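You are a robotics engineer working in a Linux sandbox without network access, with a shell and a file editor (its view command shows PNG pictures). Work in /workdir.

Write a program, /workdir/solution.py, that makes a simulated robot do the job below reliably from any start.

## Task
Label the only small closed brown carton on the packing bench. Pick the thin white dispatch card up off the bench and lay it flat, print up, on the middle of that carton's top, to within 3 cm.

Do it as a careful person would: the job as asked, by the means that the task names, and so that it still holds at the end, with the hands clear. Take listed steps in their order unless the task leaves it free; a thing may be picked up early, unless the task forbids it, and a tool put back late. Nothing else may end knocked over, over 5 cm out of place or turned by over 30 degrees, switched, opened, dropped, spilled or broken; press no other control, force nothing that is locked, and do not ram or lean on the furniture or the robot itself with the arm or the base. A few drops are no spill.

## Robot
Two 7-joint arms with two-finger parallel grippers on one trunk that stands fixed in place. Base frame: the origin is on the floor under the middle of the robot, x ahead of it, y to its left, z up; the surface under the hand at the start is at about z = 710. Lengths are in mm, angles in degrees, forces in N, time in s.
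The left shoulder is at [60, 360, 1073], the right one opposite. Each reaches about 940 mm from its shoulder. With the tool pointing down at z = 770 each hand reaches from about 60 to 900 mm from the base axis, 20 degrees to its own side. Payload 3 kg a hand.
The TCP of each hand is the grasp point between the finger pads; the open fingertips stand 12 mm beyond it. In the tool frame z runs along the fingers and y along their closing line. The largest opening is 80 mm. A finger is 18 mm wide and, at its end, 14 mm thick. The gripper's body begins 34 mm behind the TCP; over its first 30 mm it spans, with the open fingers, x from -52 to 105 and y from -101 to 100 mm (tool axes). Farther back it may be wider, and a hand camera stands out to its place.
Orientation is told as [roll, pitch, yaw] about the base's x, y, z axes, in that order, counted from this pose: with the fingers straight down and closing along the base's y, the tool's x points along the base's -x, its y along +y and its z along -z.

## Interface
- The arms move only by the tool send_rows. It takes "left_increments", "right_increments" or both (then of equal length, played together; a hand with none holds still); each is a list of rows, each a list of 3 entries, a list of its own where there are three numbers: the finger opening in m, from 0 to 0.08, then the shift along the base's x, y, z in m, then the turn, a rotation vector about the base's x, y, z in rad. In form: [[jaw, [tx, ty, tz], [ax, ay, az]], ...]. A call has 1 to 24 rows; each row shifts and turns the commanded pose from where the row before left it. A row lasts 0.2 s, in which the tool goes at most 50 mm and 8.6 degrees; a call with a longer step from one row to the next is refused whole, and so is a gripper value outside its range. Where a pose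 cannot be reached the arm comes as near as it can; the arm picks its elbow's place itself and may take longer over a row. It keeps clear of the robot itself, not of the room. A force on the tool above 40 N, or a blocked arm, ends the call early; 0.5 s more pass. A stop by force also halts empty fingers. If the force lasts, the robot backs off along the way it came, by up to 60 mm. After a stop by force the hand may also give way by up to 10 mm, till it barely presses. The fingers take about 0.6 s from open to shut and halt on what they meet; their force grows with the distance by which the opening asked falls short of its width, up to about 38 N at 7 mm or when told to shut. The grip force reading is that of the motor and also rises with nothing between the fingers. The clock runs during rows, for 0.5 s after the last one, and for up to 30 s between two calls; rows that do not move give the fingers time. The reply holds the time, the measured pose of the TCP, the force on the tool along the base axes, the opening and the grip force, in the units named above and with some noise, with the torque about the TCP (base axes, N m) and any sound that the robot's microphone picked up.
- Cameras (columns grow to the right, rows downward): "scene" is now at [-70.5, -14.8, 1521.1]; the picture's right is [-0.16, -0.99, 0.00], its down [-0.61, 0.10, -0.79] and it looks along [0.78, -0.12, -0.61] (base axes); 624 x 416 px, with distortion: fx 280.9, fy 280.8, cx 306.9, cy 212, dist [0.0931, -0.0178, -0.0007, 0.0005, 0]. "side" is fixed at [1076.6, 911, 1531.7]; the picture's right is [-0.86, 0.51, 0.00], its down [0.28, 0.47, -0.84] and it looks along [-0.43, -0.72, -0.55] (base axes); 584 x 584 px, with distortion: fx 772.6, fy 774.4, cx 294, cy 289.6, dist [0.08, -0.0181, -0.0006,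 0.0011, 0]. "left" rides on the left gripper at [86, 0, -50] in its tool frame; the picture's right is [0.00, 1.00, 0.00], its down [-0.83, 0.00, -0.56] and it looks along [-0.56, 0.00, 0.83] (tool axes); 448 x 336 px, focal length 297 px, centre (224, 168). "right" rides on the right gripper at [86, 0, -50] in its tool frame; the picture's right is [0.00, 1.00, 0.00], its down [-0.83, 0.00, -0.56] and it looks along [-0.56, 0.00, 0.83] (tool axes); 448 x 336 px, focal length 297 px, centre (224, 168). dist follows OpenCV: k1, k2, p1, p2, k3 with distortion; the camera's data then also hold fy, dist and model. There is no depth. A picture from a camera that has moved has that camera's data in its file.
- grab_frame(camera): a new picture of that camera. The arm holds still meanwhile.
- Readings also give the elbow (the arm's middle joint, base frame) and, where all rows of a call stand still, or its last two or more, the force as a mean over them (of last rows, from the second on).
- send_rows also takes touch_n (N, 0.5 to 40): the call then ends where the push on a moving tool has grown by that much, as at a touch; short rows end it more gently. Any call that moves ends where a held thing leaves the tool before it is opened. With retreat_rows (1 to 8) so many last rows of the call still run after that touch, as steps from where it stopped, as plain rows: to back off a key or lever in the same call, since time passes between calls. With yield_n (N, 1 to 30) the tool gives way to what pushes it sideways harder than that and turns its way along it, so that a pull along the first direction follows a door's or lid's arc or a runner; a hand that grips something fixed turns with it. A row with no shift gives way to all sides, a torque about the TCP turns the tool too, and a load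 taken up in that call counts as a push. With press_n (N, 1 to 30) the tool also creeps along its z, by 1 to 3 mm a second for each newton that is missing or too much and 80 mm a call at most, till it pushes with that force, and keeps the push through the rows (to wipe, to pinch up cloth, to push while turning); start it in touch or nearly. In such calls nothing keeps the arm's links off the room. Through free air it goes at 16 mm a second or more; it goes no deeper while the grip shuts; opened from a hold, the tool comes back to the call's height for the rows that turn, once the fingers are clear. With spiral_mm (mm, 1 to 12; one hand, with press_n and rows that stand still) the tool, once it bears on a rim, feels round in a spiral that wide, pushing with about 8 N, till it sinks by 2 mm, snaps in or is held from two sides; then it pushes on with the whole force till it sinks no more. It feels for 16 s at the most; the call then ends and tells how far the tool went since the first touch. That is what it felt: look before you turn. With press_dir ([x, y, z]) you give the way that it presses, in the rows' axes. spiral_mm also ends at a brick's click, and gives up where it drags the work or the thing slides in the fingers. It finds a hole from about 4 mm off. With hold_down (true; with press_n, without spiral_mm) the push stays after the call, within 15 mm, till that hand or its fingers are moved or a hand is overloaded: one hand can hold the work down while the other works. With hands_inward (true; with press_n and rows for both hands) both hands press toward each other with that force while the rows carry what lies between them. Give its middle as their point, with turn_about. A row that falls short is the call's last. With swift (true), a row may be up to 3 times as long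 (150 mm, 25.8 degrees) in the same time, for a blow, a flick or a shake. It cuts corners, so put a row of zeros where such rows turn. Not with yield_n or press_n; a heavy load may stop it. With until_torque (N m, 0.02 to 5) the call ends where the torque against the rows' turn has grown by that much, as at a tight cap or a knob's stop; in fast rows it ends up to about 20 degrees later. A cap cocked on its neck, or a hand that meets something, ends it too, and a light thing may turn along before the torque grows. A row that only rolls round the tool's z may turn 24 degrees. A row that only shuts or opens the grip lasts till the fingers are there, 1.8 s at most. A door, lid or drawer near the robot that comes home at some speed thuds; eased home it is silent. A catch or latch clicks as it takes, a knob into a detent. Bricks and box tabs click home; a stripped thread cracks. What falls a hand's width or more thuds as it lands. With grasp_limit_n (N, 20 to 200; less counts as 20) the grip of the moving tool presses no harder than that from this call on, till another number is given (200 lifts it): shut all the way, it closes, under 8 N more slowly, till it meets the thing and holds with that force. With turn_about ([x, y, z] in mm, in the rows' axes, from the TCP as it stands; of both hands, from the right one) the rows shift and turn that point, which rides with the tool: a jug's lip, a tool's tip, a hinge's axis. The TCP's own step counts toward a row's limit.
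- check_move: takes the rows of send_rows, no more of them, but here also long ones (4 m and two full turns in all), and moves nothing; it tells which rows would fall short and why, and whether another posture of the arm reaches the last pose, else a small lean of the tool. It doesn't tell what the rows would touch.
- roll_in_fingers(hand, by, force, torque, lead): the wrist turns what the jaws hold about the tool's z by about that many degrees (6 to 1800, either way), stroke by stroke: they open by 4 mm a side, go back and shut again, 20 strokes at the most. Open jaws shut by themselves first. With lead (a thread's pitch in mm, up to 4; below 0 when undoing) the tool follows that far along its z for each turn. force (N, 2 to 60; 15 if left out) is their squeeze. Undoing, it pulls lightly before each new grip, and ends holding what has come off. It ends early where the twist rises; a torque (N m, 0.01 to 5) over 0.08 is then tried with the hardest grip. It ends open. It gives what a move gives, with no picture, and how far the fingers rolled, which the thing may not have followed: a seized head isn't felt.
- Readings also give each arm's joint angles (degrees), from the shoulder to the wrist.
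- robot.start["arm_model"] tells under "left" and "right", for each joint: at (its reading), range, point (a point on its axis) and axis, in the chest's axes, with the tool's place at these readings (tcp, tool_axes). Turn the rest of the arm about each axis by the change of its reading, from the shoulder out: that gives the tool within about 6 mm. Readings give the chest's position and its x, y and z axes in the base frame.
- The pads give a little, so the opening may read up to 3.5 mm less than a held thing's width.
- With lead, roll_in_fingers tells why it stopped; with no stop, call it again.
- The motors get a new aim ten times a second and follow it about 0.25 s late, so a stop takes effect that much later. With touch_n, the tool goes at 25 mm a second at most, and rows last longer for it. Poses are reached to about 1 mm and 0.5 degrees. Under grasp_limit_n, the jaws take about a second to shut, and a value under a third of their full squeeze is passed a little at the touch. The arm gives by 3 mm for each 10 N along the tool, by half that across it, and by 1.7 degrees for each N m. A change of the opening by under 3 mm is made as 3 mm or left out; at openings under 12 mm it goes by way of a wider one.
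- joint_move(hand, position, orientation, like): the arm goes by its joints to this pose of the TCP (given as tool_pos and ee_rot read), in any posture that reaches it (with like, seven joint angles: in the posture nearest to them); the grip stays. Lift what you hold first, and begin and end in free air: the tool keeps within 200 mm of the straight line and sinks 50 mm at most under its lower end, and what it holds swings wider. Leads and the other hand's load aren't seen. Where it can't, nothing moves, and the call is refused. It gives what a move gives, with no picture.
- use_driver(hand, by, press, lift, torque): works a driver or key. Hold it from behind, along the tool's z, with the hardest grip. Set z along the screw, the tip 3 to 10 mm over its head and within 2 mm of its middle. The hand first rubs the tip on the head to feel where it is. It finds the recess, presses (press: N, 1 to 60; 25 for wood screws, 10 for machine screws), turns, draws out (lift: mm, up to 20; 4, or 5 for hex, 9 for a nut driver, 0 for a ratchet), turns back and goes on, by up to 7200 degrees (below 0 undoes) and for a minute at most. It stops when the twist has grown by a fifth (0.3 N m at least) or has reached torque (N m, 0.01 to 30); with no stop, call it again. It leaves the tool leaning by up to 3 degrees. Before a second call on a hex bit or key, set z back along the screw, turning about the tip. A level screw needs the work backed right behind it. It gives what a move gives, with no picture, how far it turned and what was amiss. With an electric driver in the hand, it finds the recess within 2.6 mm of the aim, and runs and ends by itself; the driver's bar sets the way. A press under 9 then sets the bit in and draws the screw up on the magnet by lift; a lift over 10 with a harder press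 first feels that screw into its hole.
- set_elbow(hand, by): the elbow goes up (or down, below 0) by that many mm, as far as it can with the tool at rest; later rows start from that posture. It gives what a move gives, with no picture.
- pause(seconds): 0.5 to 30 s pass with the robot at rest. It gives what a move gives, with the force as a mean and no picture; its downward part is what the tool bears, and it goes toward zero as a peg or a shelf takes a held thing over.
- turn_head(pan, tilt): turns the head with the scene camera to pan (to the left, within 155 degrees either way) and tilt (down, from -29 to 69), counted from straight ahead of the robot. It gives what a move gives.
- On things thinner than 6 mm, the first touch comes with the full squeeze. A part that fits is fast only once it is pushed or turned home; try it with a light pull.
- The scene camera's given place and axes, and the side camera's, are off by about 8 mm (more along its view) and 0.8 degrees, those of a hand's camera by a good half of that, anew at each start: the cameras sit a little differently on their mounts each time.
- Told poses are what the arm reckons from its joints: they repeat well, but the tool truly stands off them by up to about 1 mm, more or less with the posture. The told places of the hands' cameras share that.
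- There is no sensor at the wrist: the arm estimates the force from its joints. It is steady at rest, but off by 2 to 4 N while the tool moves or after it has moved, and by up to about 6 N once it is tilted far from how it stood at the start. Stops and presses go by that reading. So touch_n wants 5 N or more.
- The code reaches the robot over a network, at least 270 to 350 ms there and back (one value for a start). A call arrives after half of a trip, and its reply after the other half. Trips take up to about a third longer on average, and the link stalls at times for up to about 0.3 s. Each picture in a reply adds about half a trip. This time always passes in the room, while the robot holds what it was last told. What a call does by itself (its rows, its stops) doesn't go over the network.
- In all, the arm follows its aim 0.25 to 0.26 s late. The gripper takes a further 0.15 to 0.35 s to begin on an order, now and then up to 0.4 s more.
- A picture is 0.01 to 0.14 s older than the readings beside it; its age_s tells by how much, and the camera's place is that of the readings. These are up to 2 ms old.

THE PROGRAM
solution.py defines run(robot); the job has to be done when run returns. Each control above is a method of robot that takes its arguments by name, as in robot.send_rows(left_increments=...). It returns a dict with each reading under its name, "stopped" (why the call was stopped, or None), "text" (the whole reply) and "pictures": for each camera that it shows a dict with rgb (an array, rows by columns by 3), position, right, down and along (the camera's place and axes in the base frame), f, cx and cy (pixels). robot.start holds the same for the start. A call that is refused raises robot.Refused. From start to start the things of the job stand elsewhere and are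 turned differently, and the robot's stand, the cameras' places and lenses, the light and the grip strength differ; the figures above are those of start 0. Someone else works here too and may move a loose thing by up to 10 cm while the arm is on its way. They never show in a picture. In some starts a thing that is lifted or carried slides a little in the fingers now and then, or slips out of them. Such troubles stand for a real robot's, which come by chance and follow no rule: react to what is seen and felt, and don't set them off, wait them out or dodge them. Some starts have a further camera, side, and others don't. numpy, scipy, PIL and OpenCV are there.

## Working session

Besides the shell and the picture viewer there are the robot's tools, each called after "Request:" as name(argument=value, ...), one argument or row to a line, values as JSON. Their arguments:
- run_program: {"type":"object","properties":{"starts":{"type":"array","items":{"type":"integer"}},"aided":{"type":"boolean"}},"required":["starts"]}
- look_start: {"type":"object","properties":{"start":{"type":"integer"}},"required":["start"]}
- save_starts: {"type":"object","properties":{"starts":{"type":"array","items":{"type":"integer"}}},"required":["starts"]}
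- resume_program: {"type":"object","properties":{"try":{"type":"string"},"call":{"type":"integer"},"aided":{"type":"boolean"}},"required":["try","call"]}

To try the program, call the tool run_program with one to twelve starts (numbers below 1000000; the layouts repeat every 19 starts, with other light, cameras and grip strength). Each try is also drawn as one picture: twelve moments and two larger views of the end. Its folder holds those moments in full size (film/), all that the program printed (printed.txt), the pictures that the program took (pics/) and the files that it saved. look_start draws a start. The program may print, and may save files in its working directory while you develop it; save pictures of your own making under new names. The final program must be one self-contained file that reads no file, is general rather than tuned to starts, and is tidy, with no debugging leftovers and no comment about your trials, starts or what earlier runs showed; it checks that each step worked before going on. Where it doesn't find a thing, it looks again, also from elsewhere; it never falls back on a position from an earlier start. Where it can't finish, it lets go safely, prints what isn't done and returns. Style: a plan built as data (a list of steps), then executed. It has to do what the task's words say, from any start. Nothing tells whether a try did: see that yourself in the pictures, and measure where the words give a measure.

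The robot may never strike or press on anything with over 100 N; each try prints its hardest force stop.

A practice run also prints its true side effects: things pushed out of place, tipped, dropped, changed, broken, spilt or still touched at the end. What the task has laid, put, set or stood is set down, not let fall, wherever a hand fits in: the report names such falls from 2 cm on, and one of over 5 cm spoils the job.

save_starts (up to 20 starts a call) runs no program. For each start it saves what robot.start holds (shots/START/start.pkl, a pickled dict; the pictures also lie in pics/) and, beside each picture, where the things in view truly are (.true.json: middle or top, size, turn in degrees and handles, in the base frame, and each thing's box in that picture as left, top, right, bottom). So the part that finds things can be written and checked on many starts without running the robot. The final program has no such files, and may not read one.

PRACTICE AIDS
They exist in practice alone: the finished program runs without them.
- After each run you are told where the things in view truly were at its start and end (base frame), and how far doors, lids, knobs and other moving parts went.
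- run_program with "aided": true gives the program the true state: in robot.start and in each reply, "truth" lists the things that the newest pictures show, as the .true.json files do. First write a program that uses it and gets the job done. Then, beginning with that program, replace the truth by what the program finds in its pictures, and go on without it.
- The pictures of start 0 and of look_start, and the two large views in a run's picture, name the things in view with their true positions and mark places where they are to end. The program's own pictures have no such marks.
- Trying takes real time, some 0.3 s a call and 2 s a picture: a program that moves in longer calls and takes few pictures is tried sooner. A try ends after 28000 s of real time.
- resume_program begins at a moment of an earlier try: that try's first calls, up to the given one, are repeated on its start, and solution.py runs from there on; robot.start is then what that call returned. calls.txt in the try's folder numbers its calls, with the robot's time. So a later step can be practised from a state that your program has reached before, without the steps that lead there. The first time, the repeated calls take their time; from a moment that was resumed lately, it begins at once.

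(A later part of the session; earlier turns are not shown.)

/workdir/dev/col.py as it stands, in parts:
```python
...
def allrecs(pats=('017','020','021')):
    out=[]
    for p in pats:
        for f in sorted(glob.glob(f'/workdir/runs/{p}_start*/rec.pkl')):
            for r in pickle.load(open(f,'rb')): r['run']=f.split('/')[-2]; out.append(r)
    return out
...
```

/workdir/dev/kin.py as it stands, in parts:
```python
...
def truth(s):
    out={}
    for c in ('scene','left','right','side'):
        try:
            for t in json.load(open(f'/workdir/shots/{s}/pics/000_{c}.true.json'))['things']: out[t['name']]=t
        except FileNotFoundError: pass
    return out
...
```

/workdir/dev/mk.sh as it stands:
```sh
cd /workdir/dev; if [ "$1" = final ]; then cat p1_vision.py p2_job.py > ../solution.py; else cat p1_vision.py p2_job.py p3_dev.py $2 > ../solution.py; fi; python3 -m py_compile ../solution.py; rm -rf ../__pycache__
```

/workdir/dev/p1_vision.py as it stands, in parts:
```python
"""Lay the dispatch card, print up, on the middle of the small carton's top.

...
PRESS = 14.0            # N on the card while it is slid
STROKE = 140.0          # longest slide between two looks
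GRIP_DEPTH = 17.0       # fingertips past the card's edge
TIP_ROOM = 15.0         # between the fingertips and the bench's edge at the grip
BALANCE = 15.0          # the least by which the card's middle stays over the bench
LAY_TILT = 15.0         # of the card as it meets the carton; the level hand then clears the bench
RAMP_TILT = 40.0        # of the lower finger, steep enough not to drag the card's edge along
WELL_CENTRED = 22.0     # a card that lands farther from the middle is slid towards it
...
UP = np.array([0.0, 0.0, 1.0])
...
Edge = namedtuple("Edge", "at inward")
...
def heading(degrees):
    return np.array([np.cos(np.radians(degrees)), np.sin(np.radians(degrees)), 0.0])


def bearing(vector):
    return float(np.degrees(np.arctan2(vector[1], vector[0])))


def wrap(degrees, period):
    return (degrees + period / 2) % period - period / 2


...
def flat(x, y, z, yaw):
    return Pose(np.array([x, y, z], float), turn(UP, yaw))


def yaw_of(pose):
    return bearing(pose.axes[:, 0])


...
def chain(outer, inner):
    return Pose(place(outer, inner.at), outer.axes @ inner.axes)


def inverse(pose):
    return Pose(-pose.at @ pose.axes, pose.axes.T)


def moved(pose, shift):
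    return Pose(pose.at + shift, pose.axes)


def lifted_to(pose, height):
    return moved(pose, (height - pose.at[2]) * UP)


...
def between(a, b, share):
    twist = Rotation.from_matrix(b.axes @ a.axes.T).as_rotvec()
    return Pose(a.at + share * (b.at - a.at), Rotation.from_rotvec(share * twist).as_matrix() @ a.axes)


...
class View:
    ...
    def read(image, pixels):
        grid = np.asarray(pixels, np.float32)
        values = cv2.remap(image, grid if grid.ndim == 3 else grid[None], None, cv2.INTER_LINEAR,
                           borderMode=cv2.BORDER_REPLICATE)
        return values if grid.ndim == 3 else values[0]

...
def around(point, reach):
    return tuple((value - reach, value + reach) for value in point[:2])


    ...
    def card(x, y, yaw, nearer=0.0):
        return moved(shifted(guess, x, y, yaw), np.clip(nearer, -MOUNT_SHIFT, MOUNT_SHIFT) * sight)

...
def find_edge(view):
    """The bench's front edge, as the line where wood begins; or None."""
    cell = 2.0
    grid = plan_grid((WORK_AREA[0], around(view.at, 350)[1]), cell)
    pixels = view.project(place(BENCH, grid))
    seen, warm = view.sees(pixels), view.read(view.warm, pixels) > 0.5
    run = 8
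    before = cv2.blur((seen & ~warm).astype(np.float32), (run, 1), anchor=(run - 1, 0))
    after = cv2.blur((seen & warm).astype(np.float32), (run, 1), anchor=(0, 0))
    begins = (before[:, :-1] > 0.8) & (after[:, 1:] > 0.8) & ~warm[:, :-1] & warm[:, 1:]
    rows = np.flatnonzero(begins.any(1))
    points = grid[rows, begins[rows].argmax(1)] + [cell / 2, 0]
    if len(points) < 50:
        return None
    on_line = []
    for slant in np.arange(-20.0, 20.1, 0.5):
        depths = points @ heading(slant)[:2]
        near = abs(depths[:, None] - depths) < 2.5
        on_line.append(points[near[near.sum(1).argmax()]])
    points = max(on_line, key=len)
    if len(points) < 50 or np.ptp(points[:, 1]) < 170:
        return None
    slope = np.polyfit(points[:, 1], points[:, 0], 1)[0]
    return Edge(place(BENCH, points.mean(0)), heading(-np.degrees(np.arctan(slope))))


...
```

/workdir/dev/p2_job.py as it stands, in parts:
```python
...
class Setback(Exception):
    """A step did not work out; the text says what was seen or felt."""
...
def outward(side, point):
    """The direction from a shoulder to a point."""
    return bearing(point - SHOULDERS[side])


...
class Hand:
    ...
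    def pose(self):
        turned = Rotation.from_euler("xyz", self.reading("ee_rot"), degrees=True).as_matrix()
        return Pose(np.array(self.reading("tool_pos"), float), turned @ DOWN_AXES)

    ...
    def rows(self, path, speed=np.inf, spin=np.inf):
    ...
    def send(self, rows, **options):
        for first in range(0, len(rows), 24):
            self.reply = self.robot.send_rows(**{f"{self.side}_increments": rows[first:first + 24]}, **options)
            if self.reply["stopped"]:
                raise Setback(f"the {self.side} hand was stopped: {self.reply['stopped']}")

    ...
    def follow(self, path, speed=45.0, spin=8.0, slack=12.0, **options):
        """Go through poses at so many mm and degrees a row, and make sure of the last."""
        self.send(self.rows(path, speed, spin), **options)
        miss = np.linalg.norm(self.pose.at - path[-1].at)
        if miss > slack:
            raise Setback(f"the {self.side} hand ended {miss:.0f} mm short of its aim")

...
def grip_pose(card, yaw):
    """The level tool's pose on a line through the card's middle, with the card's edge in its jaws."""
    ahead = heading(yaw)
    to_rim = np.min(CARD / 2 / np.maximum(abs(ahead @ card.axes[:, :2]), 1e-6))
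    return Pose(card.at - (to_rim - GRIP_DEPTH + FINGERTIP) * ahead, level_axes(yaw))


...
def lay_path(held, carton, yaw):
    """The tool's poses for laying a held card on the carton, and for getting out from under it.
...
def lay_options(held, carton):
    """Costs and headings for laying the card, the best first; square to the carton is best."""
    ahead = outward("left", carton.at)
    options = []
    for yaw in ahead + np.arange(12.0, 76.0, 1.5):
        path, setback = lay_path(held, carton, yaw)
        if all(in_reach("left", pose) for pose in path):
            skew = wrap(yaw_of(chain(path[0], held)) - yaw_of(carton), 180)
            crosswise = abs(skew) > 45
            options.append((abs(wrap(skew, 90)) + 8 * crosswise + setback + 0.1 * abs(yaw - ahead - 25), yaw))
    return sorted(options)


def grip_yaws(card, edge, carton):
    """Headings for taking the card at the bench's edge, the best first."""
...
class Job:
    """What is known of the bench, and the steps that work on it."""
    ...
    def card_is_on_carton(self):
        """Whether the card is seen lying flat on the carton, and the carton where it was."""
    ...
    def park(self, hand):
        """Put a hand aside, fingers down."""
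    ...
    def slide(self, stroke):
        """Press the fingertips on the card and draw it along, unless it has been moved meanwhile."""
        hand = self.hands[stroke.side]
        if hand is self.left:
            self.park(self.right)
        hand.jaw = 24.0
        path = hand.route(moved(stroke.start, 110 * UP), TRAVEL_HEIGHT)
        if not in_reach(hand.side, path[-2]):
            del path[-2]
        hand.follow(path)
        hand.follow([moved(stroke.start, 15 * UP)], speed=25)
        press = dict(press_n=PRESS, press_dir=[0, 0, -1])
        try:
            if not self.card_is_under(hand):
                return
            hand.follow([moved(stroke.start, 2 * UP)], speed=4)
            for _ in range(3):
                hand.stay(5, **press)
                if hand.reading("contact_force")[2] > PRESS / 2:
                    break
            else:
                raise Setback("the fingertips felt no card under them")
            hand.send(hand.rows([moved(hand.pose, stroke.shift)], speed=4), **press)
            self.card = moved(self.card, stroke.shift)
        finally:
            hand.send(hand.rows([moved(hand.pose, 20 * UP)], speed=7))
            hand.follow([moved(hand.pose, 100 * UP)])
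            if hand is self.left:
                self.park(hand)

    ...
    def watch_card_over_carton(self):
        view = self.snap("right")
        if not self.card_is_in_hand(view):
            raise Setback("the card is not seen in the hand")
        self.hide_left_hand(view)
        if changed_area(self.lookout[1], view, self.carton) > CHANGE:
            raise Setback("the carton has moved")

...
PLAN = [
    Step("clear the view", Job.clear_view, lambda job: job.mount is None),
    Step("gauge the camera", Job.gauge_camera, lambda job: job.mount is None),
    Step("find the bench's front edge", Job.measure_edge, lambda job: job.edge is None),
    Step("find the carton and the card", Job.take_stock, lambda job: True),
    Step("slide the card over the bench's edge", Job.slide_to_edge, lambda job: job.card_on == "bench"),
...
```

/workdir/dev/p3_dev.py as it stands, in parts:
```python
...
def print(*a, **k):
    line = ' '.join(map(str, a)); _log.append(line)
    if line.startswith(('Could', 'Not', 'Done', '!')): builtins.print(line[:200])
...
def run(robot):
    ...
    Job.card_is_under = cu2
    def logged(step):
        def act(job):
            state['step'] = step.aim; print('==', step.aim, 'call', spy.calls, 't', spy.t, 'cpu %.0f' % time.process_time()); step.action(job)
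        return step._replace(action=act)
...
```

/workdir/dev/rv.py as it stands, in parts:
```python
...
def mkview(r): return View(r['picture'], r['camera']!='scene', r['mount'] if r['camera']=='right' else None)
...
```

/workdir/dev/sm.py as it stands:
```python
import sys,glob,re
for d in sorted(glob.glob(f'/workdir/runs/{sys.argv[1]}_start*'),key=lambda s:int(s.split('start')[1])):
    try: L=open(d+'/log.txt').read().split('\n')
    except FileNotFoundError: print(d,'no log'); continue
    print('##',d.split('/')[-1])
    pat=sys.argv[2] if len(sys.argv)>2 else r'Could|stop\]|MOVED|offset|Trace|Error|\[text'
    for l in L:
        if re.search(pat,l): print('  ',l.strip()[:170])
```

View /tmp/m.png

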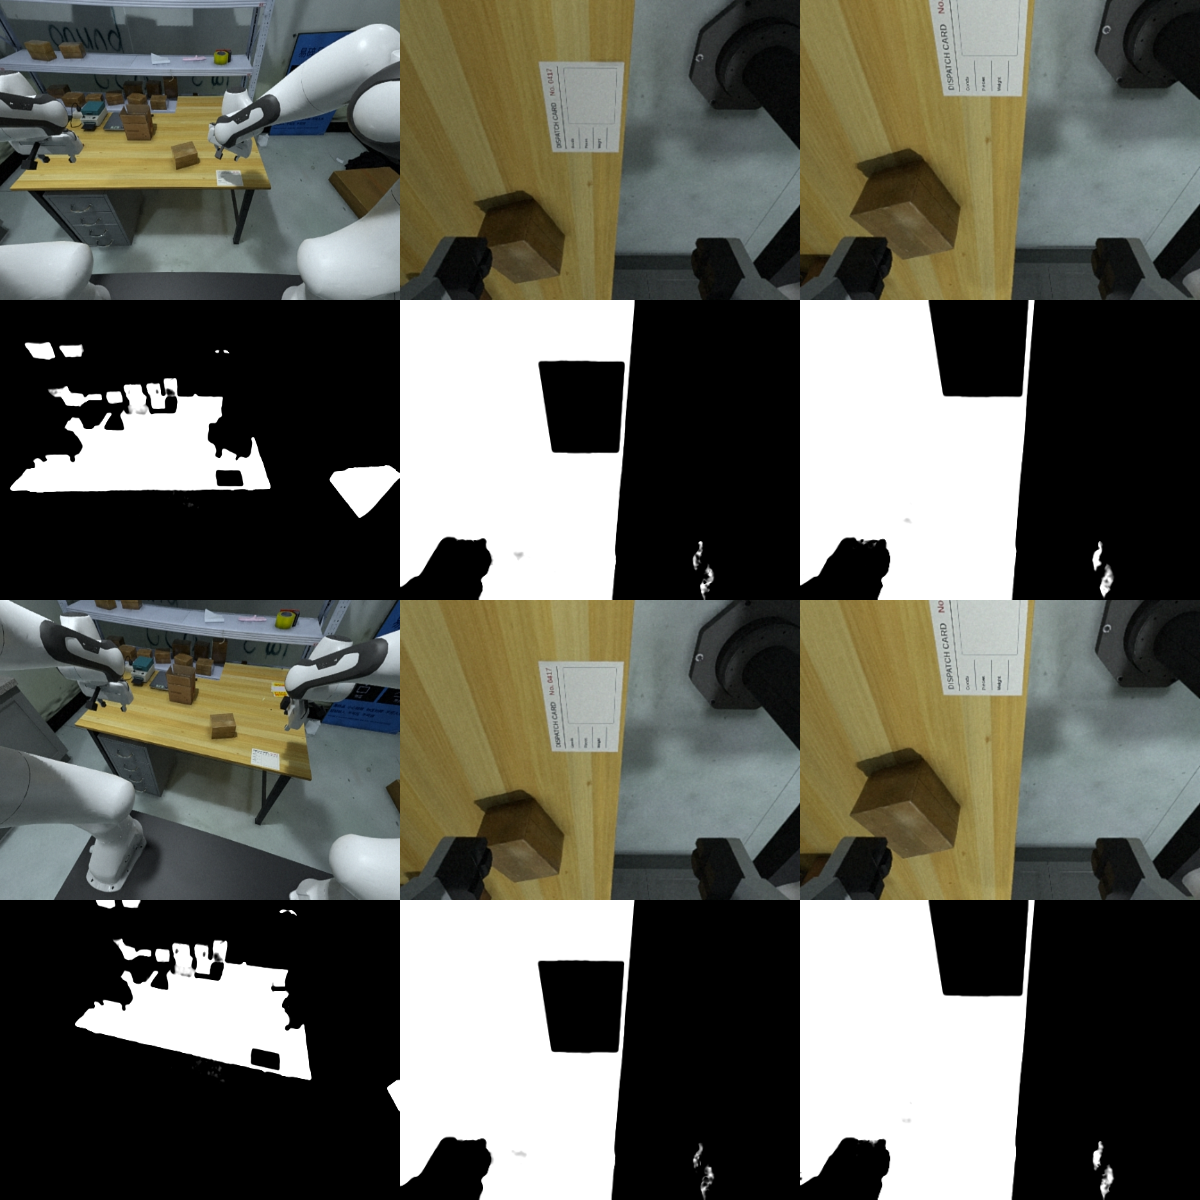

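```bash
cd /workdir/dev; cat > eve.py <<'E'
from evi import *
import sys
res={}
for r in allrecs(sys.argv[1:] or ('020','021','022','025')):
    if 'edge' not in r['step'] or not r['step'].startswith('find'): continue
    if r['run']=='025_start203' and r['call']>77: continue
    v=mkview(r); e=find_edge(v)
    close=r['camera']=='right' and abs(bearing(v.axes[:,2])-90)<25
    res.setdefault('close' if close else r['camera'],[]).append((r['run'],r['call'],None if e is None else (round(e.at[0]-(-150-e.at[1])*np.tan(np.radians(bearing(e.inward))),1),round(bearing(e.inward),1))))
for k,L in res.items():
    print(k,len(L),'none',[l[:2] for l in L if l[2] is None]); a=np.array([l[2] for l in L if l[2]])
    print('  x mod 50',np.percentile(wrap(a[:,0],50),[0,50,100]).round(1),'slant',np.percentile(a[:,1],[0,50,100]))
E
python3 eve.py
python3 - <<'E'
s=open('p1_vision.py').read()
a=s.index('    on_line = []\n'); b=s.index('    if len(points) < 50 or np.ptp')
s=s[:a]+'''    lines = []
    for slant in np.arange(-20.0, 20.1, 0.5):
        depths = points @ heading(slant)[:2]
        lines += list(abs(depths[::4, None] - depths) < 2.5)
    # Wood also begins behind a card that lies at the edge, but only for the card's length.
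    points = points[max(lines, key=lambda near: near.sum() * points[near, 1].std())]
'''+s[b:]
s=s.replace("around(view.at, 350)[1]","around(view.at, 480)[1]")
open('p1_vision.py','w').write(s)
E
echo after; python3 eve.py
python3 - <<'E'
import glob,re,numpy as np
for f in sorted(glob.glob('/workdir/runs/025_start*/log.txt')):
    t=open(f).read()
    if '== lay' not in t: continue
    L=[eval('['+l.split(' ',5)[5].replace('] [','],[')+']') for l in t[t.index('== lay'):].split('\n') if '[left]' in l]
    J=np.array([l[1] for l in L]); print(f.split('/')[-2],L[0][0],'j6',J[:,5].round(0).tolist(),'j5',J[:,4].min(),J[:,4].max())
E
```

```text
scene 40 none []
  x mod 50 [-24.5  -6.7  24.9] slant [-1.   0.5  2. ]
close 56 none [('020_start13', 23), ('025_start108', 23), ('025_start203', 23), ('025_start203', 26), ('025_start203', 31), ('025_start203', 34), ('025_start203', 40), ('025_start203', 43), ('025_start203', 49), ('025_start203', 52), ('025_start203', 58), ('025_start203', 61), ('025_start203', 67), ('025_start203', 70), ('025_start203', 74), ('025_start203', 77)]
  x mod 50 [-1.2  0.6  2.6] slant [-0.5  0.1  0.7]
right 3 none []
  x mod 50 [-7.2  1.2  2.7] slant [0.2 0.4 0.9]
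left 1 none []
  x mod 50 [24.5 24.5 24.5] slant [-0.6 -0.6 -0.6]
after
scene 40 none []
  x mod 50 [-24.2  -8.1  24.2] slant [-1.1  0.5  2. ]
close 56 none []
  x mod 50 [-1.2  0.8  2.8] slant [-0.5 -0.1  0.4]
right 3 none []
  x mod 50 [-7.2 -2.5  1.9] slant [-0.1  0.2  0.6]
left 1 none []
  x mod 50 [24.5 24.5 24.5] slant [-0.7 -0.7 -0.7]
025_start108 [689.3, 62.1, 841.7] j6 [49.0, 49.0, 49.0, 43.0, 37.0, 32.0, 29.0, 27.0, 35.0] j5 -102.4 -58.2
025_start112 [767.1, 31.3, 841.9] j6 [33.0, 34.0, 33.0, 24.0, 14.0, 3.0, -21.0, -32.0, -33.0] j5 -162.1 -97.0
025_start113 [548.7, 122.0, 841.3] j6 [57.0, 57.0, 57.0, 48.0, 39.0, 29.0, 20.0, 10.0, 16.0] j5 -146.6 -89.9
025_start200 [819.9, 172.7, 842.5] j6 [39.0, 39.0, 39.0, 34.0, 31.0, 28.0, 28.0, 28.0, 36.0] j5 -99.4 -53.6
025_start201 [714.2, 248.5, 842.0] j6 [51.0, 51.0, 50.0, 43.0, 34.0, 25.0, 17.0, 10.0, 7.0] j5 -155.4 -85.3
025_start202 [754.3, 32.2, 842.1] j6 [49.0, 49.0, 48.0, 44.0, 40.0, 36.0, 35.0, 36.0, 43.0] j5 -97.1 -55.8
025_start204 [834.5, 118.8, 841.0] j6 [42.0, 43.0, 42.0, 39.0, 35.0, 34.0, 33.0, 35.0, 42.0] j5 -94.1 -53.6
025_start205 [610.0, 268.9, 841.0] j6 [45.0, 45.0, 44.0, 39.0, 34.0, 29.0, 25.0, 22.0, 38.0] j5 -89.7 -61.3
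025_start206 [642.4, 97.3, 840.7] j6 [53.0, 54.0, 54.0, 44.0, 36.0, 28.0, 20.0, 12.0, 11.0] j5 -153.9 -84.9
025_start207 [763.6, 34.3, 841.2] j6 [33.0, 34.0, 34.0, 24.0, 13.0, 2.0, -12.0, -24.0, -32.0] j5 -163.9 -128.9
025_start70011 [612.3, 271.9, 841.1] j6 [45.0, 45.0, 45.0, 40.0, 35.0, 30.0, 26.0, 23.0, 39.0] j5 -87.2 -60.6
```

```bash
cd /workdir/dev; cat p1_vision.py p2_job.py > /tmp/sol.py; cat > /tmp/a.py <<'E'
import sys; sys.path.insert(0,'/workdir/dev')
from kin import truth
src=open('/tmp/sol.py').read()
for lo in (12,20,24):
    G={}; exec(src.replace('np.arange(12.0, 76.0, 1.5)',f'np.arange({lo}, 76.0, 1.5)'),G); globals().update({k:v for k,v in G.items() if not k.startswith('__')})
    row=[]
    for s in range(19):
        t=truth(s)['small carton']; k=flat(*t['centre'][:2],801,t['yaw']); e=Edge(np.array([550,0,710.]),heading(0)); c=flat(570,-150,710,0)
        y=grip_yaws(c,e,k)[0]; held=chain(inverse(grip_pose(c,y)),c); o=lay_options(held,k)
        if not o: row.append('none'); continue
        p,sb=lay_path(held,k,o[0][1])
        row.append(f"{s}: sl{y:.0f} rel{o[0][1]-outward('left',k.at):.0f} sk{wrap(yaw_of(chain(p[0],held))-yaw_of(k),180):.0f} sb{sb:.0f} n{len(o)}")
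    print(lo,' | '.join(row),'\n')
E
python3 /tmp/a.py
```

```text
12 0: sl0 rel69 sk-0 sb0 n43 | 1: sl0 rel63 sk-89 sb0 n43 | 2: sl0 rel14 sk-1 sb0 n43 | 3: sl0 rel50 sk-1 sb0 n43 | 4: sl25 rel15 sk0 sb0 n43 | 5: sl25 rel12 sk4 sb0 n43 | 6: sl0 rel44 sk-0 sb0 n43 | 7: sl0 rel44 sk-0 sb0 n43 | 8: sl0 rel32 sk-89 sb0 n33 | 9: sl0 rel30 sk90 sb0 n24 | 10: sl0 rel36 sk89 sb0 n39 | 11: sl25 rel12 sk1 sb0 n43 | 12: sl0 rel44 sk90 sb0 n42 | 13: sl0 rel42 sk-1 sb0 n43 | 14: sl0 rel42 sk-0 sb0 n35 | 15: sl0 rel51 sk1 sb0 n43 | 16: sl20 rel14 sk1 sb0 n43 | 17: sl0 rel12 sk-90 sb0 n39 | 18: sl0 rel18 sk-0 sb0 n43 

20 0: sl0 rel70 sk0 sb0 n38 | 1: sl0 rel62 sk90 sb0 n38 | 2: sl5 rel20 sk1 sb0 n38 | 3: sl0 rel50 sk-0 sb0 n38 | 4: sl25 rel20 sk5 sb0 n38 | 5: sl0 rel72 sk89 sb0 n38 | 6: sl0 rel44 sk0 sb0 n38 | 7: sl0 rel44 sk0 sb0 n38 | 8: sl0 rel30 sk90 sb0 n27 | 9: sl0 rel30 sk-90 sb0 n19 | 10: sl0 rel36 sk90 sb0 n33 | 11: sl0 rel76 sk90 sb0 n38 | 12: sl0 rel44 sk-90 sb0 n36 | 13: sl0 rel42 sk-0 sb0 n38 | 14: sl0 rel42 sk0 sb0 n29 | 15: sl0 rel50 sk-0 sb0 n38 | 16: sl25 rel20 sk2 sb0 n38 | 17: sl10 rel22 sk90 sb0 n33 | 18: sl5 rel23 sk-0 sb0 n38 

24 0: sl0 rel69 sk-0 sb0 n35 | 1: sl0 rel63 sk-89 sb0 n35 | 2: sl10 rel24 sk-0 sb0 n35 | 3: sl0 rel50 sk-1 sb0 n35 | 4: sl-5 rel75 sk-90 sb0 n35 | 5: sl0 rel74 sk-90 sb0 n35 | 6: sl0 rel44 sk-0 sb0 n35 | 7: sl0 rel44 sk-0 sb0 n35 | 8: sl0 rel32 sk-89 sb0 n25 | 9: sl0 rel30 sk90 sb0 n16 | 10: sl0 rel36 sk89 sb0 n31 | 11: sl0 rel75 sk89 sb0 n35 | 12: sl0 rel44 sk90 sb0 n34 | 13: sl0 rel42 sk-1 sb0 n35 | 14: sl0 rel42 sk-0 sb0 n27 | 15: sl0 rel51 sk1 sb0 n35 | 16: sl25 rel24 sk6 sb0 n35 | 17: sl15 rel27 sk-90 sb0 n31 | 18: sl5 rel24 sk1 sb0 n35 
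```

```bash
cd /workdir/dev; sed -i 's/for lo in (12,20,24)/for lo in (20,)/; s/f.np.arange({lo}, 76.0, 1.5)./"np.arange(20.0, 67.0, 1.5)"/' /tmp/a.py; python3 /tmp/a.py
```

```text
20 0: sl-5 rel64 sk-1 sb0 n32 | 1: sl0 rel62 sk90 sb0 n32 | 2: sl5 rel20 sk1 sb0 n32 | 3: sl0 rel50 sk-0 sb0 n32 | 4: sl25 rel20 sk5 sb0 n32 | 5: sl-10 rel64 sk-90 sb0 n32 | 6: sl0 rel44 sk0 sb0 n32 | 7: sl0 rel44 sk0 sb0 n32 | 8: sl0 rel30 sk90 sb0 n27 | 9: sl0 rel30 sk-90 sb0 n19 | 10: sl0 rel36 sk90 sb0 n32 | 11: sl-10 rel65 sk89 sb0 n32 | 12: sl0 rel44 sk-90 sb0 n32 | 13: sl0 rel42 sk-0 sb0 n32 | 14: sl0 rel42 sk0 sb0 n29 | 15: sl0 rel50 sk-0 sb0 n32 | 16: sl25 rel20 sk2 sb0 n32 | 17: sl10 rel22 sk90 sb0 n32 | 18: sl5 rel23 sk-0 sb0 n32 
```

```bash
cd /workdir/dev; python3 - <<'E'
def rep(a,b):
    global s
    assert s.count(a)==1,a
    s=s.replace(a,b)
s=open('p2_job.py').read()
rep("np.arange(12.0, 76.0, 1.5)","np.arange(*LAY_SWING, 1.5)")
rep("moved(hand.pose, stroke.shift)], speed=4)","moved(hand.pose, way)], speed=4)")
rep('''            hand.send(hand.rows([moved(hand.pose, way)]''','''            way = stroke.shift * (1 + LOST_MOTION / np.linalg.norm(stroke.shift))
            hand.send(hand.rows([moved(hand.pose, way)]''')
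open('p2_job.py','w').write(s)
s=open('p1_vision.py').read()
rep('''STROKE = 140.0          # longest slide between two looks
''','''STROKE = 140.0          # longest slide between two looks
LOST_MOTION = 3.0       # of each slide, as the arm gives
''')
rep('''RAMP_TILT = 40.0 ''','''LAY_SWING = (20, 67)    # of the laying hand from its arm's direction; less would straighten the wrist
RAMP_TILT = 40.0 ''')
open('p1_vision.py','w').write(s)
s=open('p3_dev.py').read()
rep("    def logged(step):","""    sl = Job.slide
    def sl2(job, st):
        print('   stroke', st.side, st.shift.round(0), 'aim', (job.card.at + st.shift).round(0)); sl(job, st)
    Job.slide = sl2
    def logged(step):""")
open('p3_dev.py','w').write(s)
E
cat > x_lay.py <<'E'

def _lay(self):
    def aim(): return lay_path(self.held, self.carton, self.lay_yaw)[0]
    def note(tag):
        r = self.robot.grab_frame(camera='right'); T = {t['name']: t for t in r['truth']}; c = T.get('dispatch card'); k = self.robot.truth['small carton']
        d = np.array(c['centre']) - k['centre']; h = heading(self.lay_yaw); p = self.left.pose
        print('   LAY', tag, 'ahead %.0f side %.0f' % (d @ h, d @ np.cross(UP, h)), 'z', c['foot_top_z'], 'tilt', c['tilt'], 'tcp %.0f z %.0f' % ((p.at - k['centre']) @ h, p.at[2]), 'jaw', r['left_gripper_width'], r['left_finger_force'])
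    near = moved(aim()[0], 12 * UP)
    self.left.follow([lifted_to(near, max(self.left.pose.at[2], near.at[2])), near], speed=12)
    self.watch_card_over_carton()
    down, opened, ramp, *away = aim()
    self.left.follow([down], speed=3, touch_n=8); note('down')
    self.card_on = None
    for share in np.linspace(0, 1, 5):
        self.left.jaw = 12 + 24 * share
        self.left.follow([between(opened, ramp, share)], speed=2.5, spin=2); note('ramp%.2f' % share)
    for share in (1 / 3, 2 / 3, 1): self.left.follow([between(ramp, away[0], share)], speed=4, spin=2); note('away%.2f' % share)
    self.left.follow(away[1:], speed=4, spin=2); note('out')
    self.park(self.left)
    if not self.card_is_on_carton(): raise Setback("the card is not seen lying on the carton")
PLAN[:] = [s._replace(action=_lay) if s.aim.startswith('lay') else s for s in PLAN]
E
sh mk.sh dev x_lay.py
```

```text
(no output)
```

Request:
run_program(
  starts=[108,70011,109,203,112,201],
  aided=true,
)

```text
start 108: the program ran to its end; ended at 128 s after 80 calls; force stops 0; side effects: dispatch card is still touched; dispatch card doesn't lie flat; picture: runs/026_start108/film.png
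truly, at the start (base frame, mm): dispatch card middle [610.0, -193.0, 710.0], turned -90.0 degrees; small carton middle [735.0, 78.0, 755.0], turned -160.0 degrees; packing carton front flap middle [920.0, 415.0, 870.0], turned to 6.0 degrees (shut -90.0, open 60.0)
truly, at the end (base frame, mm): dispatch card middle [732.0, 79.0, 817.0], turned -70.0 degrees; small carton middle [735.0, 78.0, 755.0], turned -160.0 degrees; packing carton right flap middle [980.0, 331.0, 866.0], turned to 5.0 degrees (shut -90.0, open 60.0); packing carton front flap middle [920.0, 415.0, 870.0], turned to 6.0 degrees (shut -90.0, open 60.0)
truly, parts that move: packing carton front flap turns from -90 (shut) to 60 (open) degrees: 6 at the start, 6 to 6 on the way, 6 at the end; packing carton right flap turns from -90 (shut) to 60 (open) degrees: 5 at the start, 5 to 5 on the way, 5 at the end
!                                                                                                                                       ~^^^^^^^^^^^^^^^^^^^^^^
KeyError: 'left_gripper_width'

start 70011: the program ran to its end; ended at 125 s after 80 calls; force stops 0; side effects: dispatch card is still touched; dispatch card doesn't lie flat; picture: runs/026_start70011/film.png
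truly, at the start (base frame, mm): dispatch card middle [679.0, -94.0, 710.0], turned -90.0 degrees; small carton middle [645.0, 304.0, 755.0], turned -135.0 degrees; packing carton front flap middle [870.0, 315.0, 870.0], turned to 6.0 degrees (shut -90.0, open 60.0); packing carton right flap middle [930.0, 230.0, 866.0], turned to 5.0 degrees (shut -90.0, open 60.0)
truly, at the end (base frame, mm): dispatch card middle [644.0, 302.0, 817.0], turned -45.0 degrees; small carton middle [645.0, 304.0, 755.0], turned -135.0 degrees; packing carton front flap middle [870.0, 315.0, 870.0], turned to 6.0 degrees (shut -90.0, open 60.0); packing carton right flap middle [930.0, 230.0, 866.0], turned to 5.0 degrees (shut -90.0, open 60.0); packing carton middle [930.0, 315.0, 773.0], turned -90.0 degrees; packing carton left flap middle [930.0, 400.0, 866.0], turned to 7.0 degrees (shut -90.0, open 60.0); packing carton back flap middle [989.0, 315.0, 870.0], turned to 4.0 degrees (shut -90.0, open 60.0); parcel scale tare button middle [989.0, 465.0, 729.0], slid to -0.0 (shut 0.0, open 2.0)
truly, parts that move: packing carton front flap turns from -90 (shut) to 60 (open) degrees: 6 at the start, 6 to 6 on the way, 6 at the end; packing carton right flap turns from -90 (shut) to 60 (open) degrees: 5 at the start, 5 to 5 on the way, 5 at the end; packing carton left flap turns from -90 (shut) to 60 (open) degrees: 7 at the start, 7 to 7 on the way, 7 at the end; packing carton back flap turns from -90 (shut) to 60 (open) degrees: 4 at the start, 4 to 4 on the way, 4 at the end; parcel scale tare button slides from 0 (shut) to 2 (open) mm: -0 at the start, -0 to -0 on the way, -0 at the end
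!                                                                                                                                       ~^^^^^^^^^^^^^^^^^^^^^^
KeyError: 'left_gripper_width'

start 109: the program ran to its end; ended at 132 s after 82 calls; force stops 0; side effects: dispatch card is still touched; dispatch card doesn't lie flat; picture: runs/026_start109/film.png
truly, at the start (base frame, mm): dispatch card middle [832.0, -200.0, 710.0], turned -90.0 degrees; small carton middle [878.0, 136.0, 755.0], turned -153.0 degrees
truly, at the end (base frame, mm): dispatch card middle [875.0, 135.0, 817.0], turned -63.0 degrees; small carton middle [878.0, 136.0, 755.0], turned -153.0 degrees; packing carton right flap middle [980.0, 280.0, 866.0], turned to 5.0 degrees (shut -90.0, open 60.0); packing carton front flap middle [920.0, 365.0, 870.0], turned to 6.0 degrees (shut -90.0, open 60.0); packing carton middle [980.0, 365.0, 773.0], turned -90.0 degrees; packing carton back flap middle [1039.0, 365.0, 870.0], turned to 4.0 degrees (shut -90.0, open 60.0); packing carton left flap middle [980.0, 450.0, 866.0], turned to 7.0 degrees (shut -90.0, open 60.0); mug middle [1125.0, 375.0, 757.0], turned -130.0 degrees; marker cap middle [1210.0, 336.0, 719.0], turned -168.0 degrees
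truly, parts that move: packing carton right flap turns from -90 (shut) to 60 (open) degrees: 5 at the start, 5 to 5 on the way, 5 at the end; sheet end turns from -120 (shut) to 120 (open) degrees: 0 at the start, 0 to 0 on the way, 0 at the end; sheet end turns from -120 (shut) to 120 (open) degrees: -0 at the start, -0 to -0 on the way, -0 at the end; sheet end turns from -120 (shut) to 120 (open) degrees: 0 at the start, 0 to 0 on the way, 0 at the end; packing carton front flap turns from -90 (shut) to 60 (open) degrees: 6 at the start, 6 to 6 on the way, 6 at the end; packing carton back flap turns from -90 (shut) to 60 (open) degrees: 4 at the start, 4 to 4 on the way, 4 at the end; packing carton left flap turns from -90 (shut) to 60 (open) degrees: 7 at the start, 7 to 7 on the way, 7 at the end
!                                                                                                                                       ~^^^^^^^^^^^^^^^^^^^^^^
KeyError: 'left_gripper_width'

start 203: the program ran to its end; ended at 118 s after 80 calls; force stops 0; side effects: dispatch card is still touched; dispatch card doesn't lie flat; picture: runs/026_start203/film.png
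truly, at the start (base frame, mm): dispatch card middle [610.0, -193.0, 710.0], turned -90.0 degrees; small carton middle [735.0, 78.0, 755.0], turned -160.0 degrees
truly, at the end (base frame, mm): dispatch card middle [732.0, 76.0, 818.0], turned -70.0 degrees; small carton middle [735.0, 78.0, 755.0], turned -160.0 degrees; packing carton right flap middle [980.0, 330.0, 866.0], turned to 5.0 degrees (shut -90.0, open 60.0); packing carton front flap middle [920.0, 415.0, 870.0], turned to 6.0 degrees (shut -90.0, open 60.0)
truly, parts that move: packing carton right flap turns from -90 (shut) to 60 (open) degrees: 5 at the start, 5 to 5 on the way, 5 at the end; packing carton front flap turns from -90 (shut) to 60 (open) degrees: 6 at the start, 6 to 6 on the way, 6 at the end
!                                                                                                                                       ~^^^^^^^^^^^^^^^^^^^^^^
KeyError: 'left_gripper_width'

start 112: the program ran to its end; ended at 129 s after 82 calls; force stops 0; side effects: dispatch card is still touched; dispatch card doesn't lie flat; picture: runs/026_start112/film.png
truly, at the start (base frame, mm): dispatch card middle [700.0, -363.0, 710.0], turned -90.0 degrees; small carton middle [811.0, 26.0, 755.0], turned 78.0 degrees; packing carton front flap middle [920.0, 365.0, 870.0], turned to 6.0 degrees (shut -90.0, open 60.0); packing carton right flap middle [980.0, 280.0, 866.0], turned to 5.0 degrees (shut -90.0, open 60.0); packing carton middle [980.0, 365.0, 773.0], turned -90.0 degrees; packing carton back flap middle [1039.0, 365.0, 870.0], turned to 4.0 degrees (shut -90.0, open 60.0)
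truly, at the end (base frame, mm): dispatch card middle [809.0, 26.0, 817.0], turned -102.0 degrees; small carton middle [811.0, 26.0, 755.0], turned 78.0 degrees; packing carton right flap middle [980.0, 280.0, 866.0], turned to 5.0 degrees (shut -90.0, open 60.0); packing carton front flap middle [920.0, 365.0, 870.0], turned to 6.0 degrees (shut -90.0, open 60.0); packing carton middle [980.0, 365.0, 773.0], turned -90.0 degrees; packing carton back flap middle [1039.0, 365.0, 870.0], turned to 4.0 degrees (shut -90.0, open 60.0)
truly, parts that move: packing carton front flap turns from -90 (shut) to 60 (open) degrees: 6 at the start, 6 to 6 on the way, 6 at the end; packing carton right flap turns from -90 (shut) to 60 (open) degrees: 5 at the start, 5 to 5 on the way, 5 at the end; packing carton back flap turns from -90 (shut) to 60 (open) degrees: 4 at the start, 4 to 4 on the way, 4 at the end
!                                                                                                                                       ~^^^^^^^^^^^^^^^^^^^^^^
KeyError: 'left_gripper_width'

start 201: the program ran to its end; ended at 143 s after 83 calls; force stops 0; side effects: dispatch card is still touched; dispatch card doesn't lie flat; picture: runs/026_start201/film.png
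truly, at the start (base frame, mm): dispatch card middle [828.0, -358.0, 710.0], turned -90.0 degrees; small carton middle [768.0, 254.0, 755.0], turned -23.0 degrees
truly, at the end (base frame, mm): dispatch card middle [768.0, 251.0, 817.0], turned -23.0 degrees; small carton middle [768.0, 254.0, 755.0], turned -23.0 degrees; packing carton front flap middle [920.0, 315.0, 870.0], turned to 6.0 degrees (shut -90.0, open 60.0); packing carton right flap middle [980.0, 230.0, 866.0], turned to 5.0 degrees (shut -90.0, open 60.0); packing carton middle [980.0, 315.0, 773.0], turned -90.0 degrees; packing carton left flap middle [980.0, 400.0, 866.0], turned to 7.0 degrees (shut -90.0, open 60.0); packing carton back flap middle [1039.0, 315.0, 870.0], turned to 4.0 degrees (shut -90.0, open 60.0); mug middle [1125.0, 325.0, 757.0], turned -130.0 degrees
truly, parts that move: packing carton right flap turns from -90 (shut) to 60 (open) degrees: 5 at the start, 5 to 5 on the way, 5 at the end; packing carton front flap turns from -90 (shut) to 60 (open) degrees: 6 at the start, 6 to 6 on the way, 6 at the end; sheet end turns from -120 (shut) to 120 (open) degrees: 0 at the start, 0 to 0 on the way, 0 at the end; sheet end turns from -120 (shut) to 120 (open) degrees: 0 at the start, 0 to 0 on the way, 0 at the end; sheet end turns from -120 (shut) to 120 (open) degrees: 0 at the start, 0 to 0 on the way, 0 at the end; sheet end turns from -120 (shut) to 120 (open) degrees: 0 at the start, 0 to 0 on the way, 0 at the end; packing carton back flap turns from -90 (shut) to 60 (open) degrees: 4 at the start, 4 to 4 on the way, 4 at the end; packing carton left flap turns from -90 (shut) to 60 (open) degrees: 7 at the start, 7 to 7 on the way, 7 at the end
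!                                                                                                                                       ~^^^^^^^^^^^^^^^^^^^^^^
KeyError: 'left_gripper_width'
```

```bash
cd /workdir/dev; python3 sm.py 026 'LAY|stroke|MOVED|Could|stop\]'; grep -h -A3 stroke ../runs/026_start*/log.txt | grep -v under | cut -c1-70
```

```text
## 026_start108
   stroke right [-39.   0.  -0.] aim [ 571. -193.  710.]
   stroke right [-86.   0.  -0.] aim [ 571. -228.  710.]
   print('   LAY', tag, 'ahead %.0f side %.0f' % (d @ h, d @ np.cross(UP, h)), 'z', c['foot_top_z'], 'tilt', c['tilt'], 'tcp %.0f z %.0f' % ((p.at - k['centre']) @ h, p.at[2
## 026_start109
   stroke right [-131.   -0.    0.] aim [ 702. -200.  710.]
   stroke right [-131.   -0.    0.] aim [ 571. -200.  710.]
   print('   LAY', tag, 'ahead %.0f side %.0f' % (d @ h, d @ np.cross(UP, h)), 'z', c['foot_top_z'], 'tilt', c['tilt'], 'tcp %.0f z %.0f' % ((p.at - k['centre']) @ h, p.at[2
## 026_start112
   stroke right [-65.  70.   0.] aim [ 636. -295.  710.]
   stroke right [-66.  80.   0.] aim [ 572. -218.  710.]
   print('   LAY', tag, 'ahead %.0f side %.0f' % (d @ h, d @ np.cross(UP, h)), 'z', c['foot_top_z'], 'tilt', c['tilt'], 'tcp %.0f z %.0f' % ((p.at - k['centre']) @ h, p.at[2
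## 026_start201
   stroke right [-129.   30.    0.] aim [ 698. -328.  710.]
   stroke right [-133.   40.    0.] aim [ 568. -290.  710.]
   print('   LAY', tag, 'ahead %.0f side %.0f' % (d @ h, d @ np.cross(UP, h)), 'z', c['foot_top_z'], 'tilt', c['tilt'], 'tcp %.0f z %.0f' % ((p.at - k['centre']) @ h, p.at[2
## 026_start203
   stroke right [-39.   0.  -0.] aim [ 572. -193.  710.]
   stroke right [-37.   0.  -0.] aim [ 572. -138.  710.]
   print('   LAY', tag, 'ahead %.0f side %.0f' % (d @ h, d @ np.cross(UP, h)), 'z', c['foot_top_z'], 'tilt', c['tilt'], 'tcp %.0f z %.0f' % ((p.at - k['centre']) @ h, p.at[2
## 026_start70011
   stroke right [-79.  -1.   0.] aim [601. -93. 710.]
   stroke right [-80.  -1.   0.] aim [522. -92. 710.]
   print('   LAY', tag, 'ahead %.0f side %.0f' % (d @ h, d @ np.cross(UP, h)), 'z', c['foot_top_z'], 'tilt', c['tilt'], 'tcp %.0f z %.0f' % ((p.at - k['centre']) @ h, p.at[2
   stroke right [-39.   0.  -0.] aim [ 571. -193.  710.]
   card 39 true [658.0, -228.0, 710.0] -93.0 tilt 0 err -0.7 0.5 0.0 y
   card 42 true [658.0, -228.0, 710.0] -93.0 tilt 0 err -0.3 0.1 0.0 y
   stroke right [-86.   0.  -0.] aim [ 571. -228.  710.]
   card 53 true [573.0, -227.0, 710.0] -93.0 tilt 0 err -0.5 -0.3 0.0 
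== take the card by its faces call 53 t 81.7 cpu 4
--
   stroke right [-131.   -0.    0.] aim [ 702. -200.  710.]
   card 43 true [702.0, -200.0, 710.0] -90.0 tilt 0 err 0.2 -0.2 0.0 y
   stroke right [-131.   -0.    0.] aim [ 571. -200.  710.]
   card 55 true [573.0, -200.0, 710.0] -90.0 tilt 0 err 0.5 0.0 0.0 ya
== take the card by its faces call 55 t 88.3 cpu 4
--
   stroke right [-65.  70.   0.] aim [ 636. -295.  710.]
   card 43 true [637.0, -297.0, 710.0] -90.0 tilt 0 err 0.5 -0.7 0.0 y
   stroke right [-66.  80.   0.] aim [ 572. -218.  710.]
   card 55 true [573.0, -222.0, 710.0] -91.0 tilt 0 err 1.1 -0.7 0.0 y
== take the card by its faces call 55 t 86.4 cpu 4
--
   stroke right [-129.   30.    0.] aim [ 698. -328.  710.]
   card 43 true [702.0, -330.0, 710.0] -90.0 tilt 0 err -0.7 0.5 0.0 y
   stroke right [-133.   40.    0.] aim [ 568. -290.  710.]
   card 55 true [571.0, -291.0, 710.0] -91.0 tilt 0 err -0.8 0.4 0.0 y
== take the card by its faces call 55 t 94.3 cpu 4
--
   stroke right [-39.   0.  -0.] aim [ 572. -193.  710.]
   card 39 true [608.0, -138.0, 710.0] -90.0 tilt 0 err 0.7 -0.4 0.0 y
   card 42 true [608.0, -138.0, 710.0] -90.0 tilt 0 err 0.8 0.1 0.0 ya
   stroke right [-37.   0.  -0.] aim [ 572. -138.  710.]
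   card 53 true [572.0, -137.0, 710.0] -90.0 tilt 0 err 0.4 -0.7 0.0 y
== take the card by its faces call 53 t 75.7 cpu 4
--
   stroke right [-79.  -1.   0.] aim [601. -93. 710.]
   card 42 true [600.0, -93.0, 710.0] -90.0 tilt 0 err 1.8 1.1 0.0 yaw
   stroke right [-80.  -1.   0.] aim [522. -92. 710.]
   card 53 true [524.0, -93.0, 710.0] -90.0 tilt 0 err 2.0 0.9 0.0 yaw
== take the card by its faces call 53 t 83.7 cpu 4
```

```bash
cd /workdir/dev; sed -i "s/r\['left_gripper_width'\], r\['left_finger_force'\]/self.left.reading('gripper_width')/" x_lay.py; sh mk.sh dev x_lay.py
```

```text
(no output)
```

Request:
run_program(
  starts=[108,70011,109,203,112,201],
  aided=true,
)

```text
start 108: the program ran to its end; ended at 186 s after 116 calls; force stops 0; side effects: none; picture: runs/027_start108/film.png
truly, at the start (base frame, mm): dispatch card middle [610.0, -193.0, 710.0], turned -90.0 degrees; small carton middle [735.0, 78.0, 755.0], turned -160.0 degrees; packing carton front flap middle [920.0, 415.0, 870.0], turned to 6.0 degrees (shut -90.0, open 60.0)
truly, at the end (base frame, mm): dispatch card middle [735.0, 79.0, 801.0], turned -71.0 degrees; small carton middle [736.0, 78.0, 755.0], turned -160.0 degrees
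truly, parts that move: packing carton front flap turns from -90 (shut) to 60 (open) degrees: 6 at the start, 6 to 6 on the way, 6 at the end; packing carton right flap turns from -90 (shut) to 60 (open) degrees: 5 at the start, 5 to 5 on the way, 5 at the end
Done: the card lies print up on the carton, 3 mm from its middle.

start 70011: the program ran to its end; ended at 159 s after 106 calls; force stops 0; side effects: none; picture: runs/027_start70011/film.png
truly, at the start (base frame, mm): dispatch card middle [679.0, -94.0, 710.0], turned -90.0 degrees; small carton middle [645.0, 304.0, 755.0], turned -135.0 degrees; packing carton front flap middle [870.0, 315.0, 870.0], turned to 6.0 degrees (shut -90.0, open 60.0); packing carton right flap middle [930.0, 230.0, 866.0], turned to 5.0 degrees (shut -90.0, open 60.0)
truly, at the end (base frame, mm): dispatch card middle [629.0, 289.0, 801.0], turned -46.0 degrees; small carton middle [645.0, 304.0, 755.0], turned -135.0 degrees
truly, parts that move: packing carton front flap turns from -90 (shut) to 60 (open) degrees: 6 at the start, 6 to 6 on the way, 6 at the end; packing carton right flap turns from -90 (shut) to 60 (open) degrees: 5 at the start, 5 to 5 on the way, 5 at the end; packing carton left flap turns from -90 (shut) to 60 (open) degrees: 7 at the start, 7 to 7 on the way, 7 at the end; packing carton back flap turns from -90 (shut) to 60 (open) degrees: 4 at the start, 4 to 4 on the way, 4 at the end; parcel scale tare button slides from 0 (shut) to 2 (open) mm: -0 at the start, -0 to -0 on the way, -0 at the end
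Done: the card lies print up on the carton, 21 mm from its middle.

start 109: the program ran to its end; ended at 168 s after 108 calls; force stops 0; side effects: none; picture: runs/027_start109/film.png
truly, at the start (base frame, mm): dispatch card middle [832.0, -200.0, 710.0], turned -90.0 degrees; small carton middle [878.0, 136.0, 755.0], turned -153.0 degrees
truly, at the end (base frame, mm): dispatch card middle [861.0, 128.0, 801.0], turned -65.0 degrees; small carton middle [878.0, 136.0, 755.0], turned -153.0 degrees
truly, parts that move: packing carton right flap turns from -90 (shut) to 60 (open) degrees: 5 at the start, 5 to 5 on the way, 5 at the end; sheet end turns from -120 (shut) to 120 (open) degrees: 0 at the start, 0 to 0 on the way, 0 at the end; sheet end turns from -120 (shut) to 120 (open) degrees: -0 at the start, -0 to -0 on the way, -0 at the end; sheet end turns from -120 (shut) to 120 (open) degrees: 0 at the start, 0 to 0 on the way, 0 at the end; packing carton front flap turns from -90 (shut) to 60 (open) degrees: 6 at the start, 6 to 6 on the way, 6 at the end; packing carton back flap turns from -90 (shut) to 60 (open) degrees: 4 at the start, 4 to 4 on the way, 4 at the end; packing carton left flap turns from -90 (shut) to 60 (open) degrees: 7 at the start, 7 to 7 on the way, 7 at the end
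Done: the card lies print up on the carton, 17 mm from its middle.

start 203: the program ran to its end; ended at 173 s after 113 calls; force stops 0; side effects: none; picture: runs/027_start203/film.png
truly, at the start (base frame, mm): dispatch card middle [610.0, -193.0, 710.0], turned -90.0 degrees; small carton middle [735.0, 78.0, 755.0], turned -160.0 degrees
truly, at the end (base frame, mm): dispatch card middle [736.0, 78.0, 801.0], turned -71.0 degrees; small carton middle [736.0, 78.0, 755.0], turned -160.0 degrees
truly, parts that move: packing carton right flap turns from -90 (shut) to 60 (open) degrees: 5 at the start, 5 to 5 on the way, 5 at the end; packing carton front flap turns from -90 (shut) to 60 (open) degrees: 6 at the start, 6 to 6 on the way, 6 at the end
Done: the card lies print up on the carton, 2 mm from its middle.

start 112: the program ran to its end; ended at 181 s after 119 calls; force stops 0; side effects: none; picture: runs/027_start112/film.png
truly, at the start (base frame, mm): dispatch card middle [700.0, -363.0, 710.0], turned -90.0 degrees; small carton middle [811.0, 26.0, 755.0], turned 78.0 degrees; packing carton front flap middle [920.0, 365.0, 870.0], turned to 6.0 degrees (shut -90.0, open 60.0); packing carton right flap middle [980.0, 280.0, 866.0], turned to 5.0 degrees (shut -90.0, open 60.0); packing carton middle [980.0, 365.0, 773.0], turned -90.0 degrees; packing carton back flap middle [1039.0, 365.0, 870.0], turned to 4.0 degrees (shut -90.0, open 60.0)
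truly, at the end (base frame, mm): dispatch card middle [809.0, 25.0, 801.0], turned -103.0 degrees; small carton middle [811.0, 26.0, 755.0], turned 78.0 degrees
truly, parts that move: packing carton front flap turns from -90 (shut) to 60 (open) degrees: 6 at the start, 6 to 6 on the way, 6 at the end; packing carton right flap turns from -90 (shut) to 60 (open) degrees: 5 at the start, 5 to 5 on the way, 5 at the end; packing carton back flap turns from -90 (shut) to 60 (open) degrees: 4 at the start, 4 to 4 on the way, 4 at the end
Done: the card lies print up on the carton, 2 mm from its middle.

start 201: the program ran to its end; ended at 212 s after 129 calls; force stops 0; side effects: none; picture: runs/027_start201/film.png
truly, at the start (base frame, mm): dispatch card middle [828.0, -358.0, 710.0], turned -90.0 degrees; small carton middle [768.0, 254.0, 755.0], turned -23.0 degrees
truly, at the end (base frame, mm): dispatch card middle [767.0, 252.0, 801.0], turned -23.0 degrees; small carton middle [768.0, 254.0, 755.0], turned -23.0 degrees
truly, parts that move: packing carton right flap turns from -90 (shut) to 60 (open) degrees: 5 at the start, 5 to 5 on the way, 5 at the end; packing carton front flap turns from -90 (shut) to 60 (open) degrees: 6 at the start, 6 to 6 on the way, 6 at the end; sheet end turns from -120 (shut) to 120 (open) degrees: 0 at the start, 0 to 0 on the way, 0 at the end; sheet end turns from -120 (shut) to 120 (open) degrees: 0 at the start, 0 to 0 on the way, 0 at the end; sheet end turns from -120 (shut) to 120 (open) degrees: 0 at the start, 0 to 0 on the way, 0 at the end; sheet end turns from -120 (shut) to 120 (open) degrees: 0 at the start, 0 to 0 on the way, 0 at the end; packing carton back flap turns from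 -90 (shut) to 60 (open) degrees: 4 at the start, 4 to 4 on the way, 4 at the end; packing carton left flap turns from -90 (shut) to 60 (open) degrees: 7 at the start, 7 to 7 on the way, 7 at the end
Done: the card lies print up on the carton, 1 mm from its middle.
```

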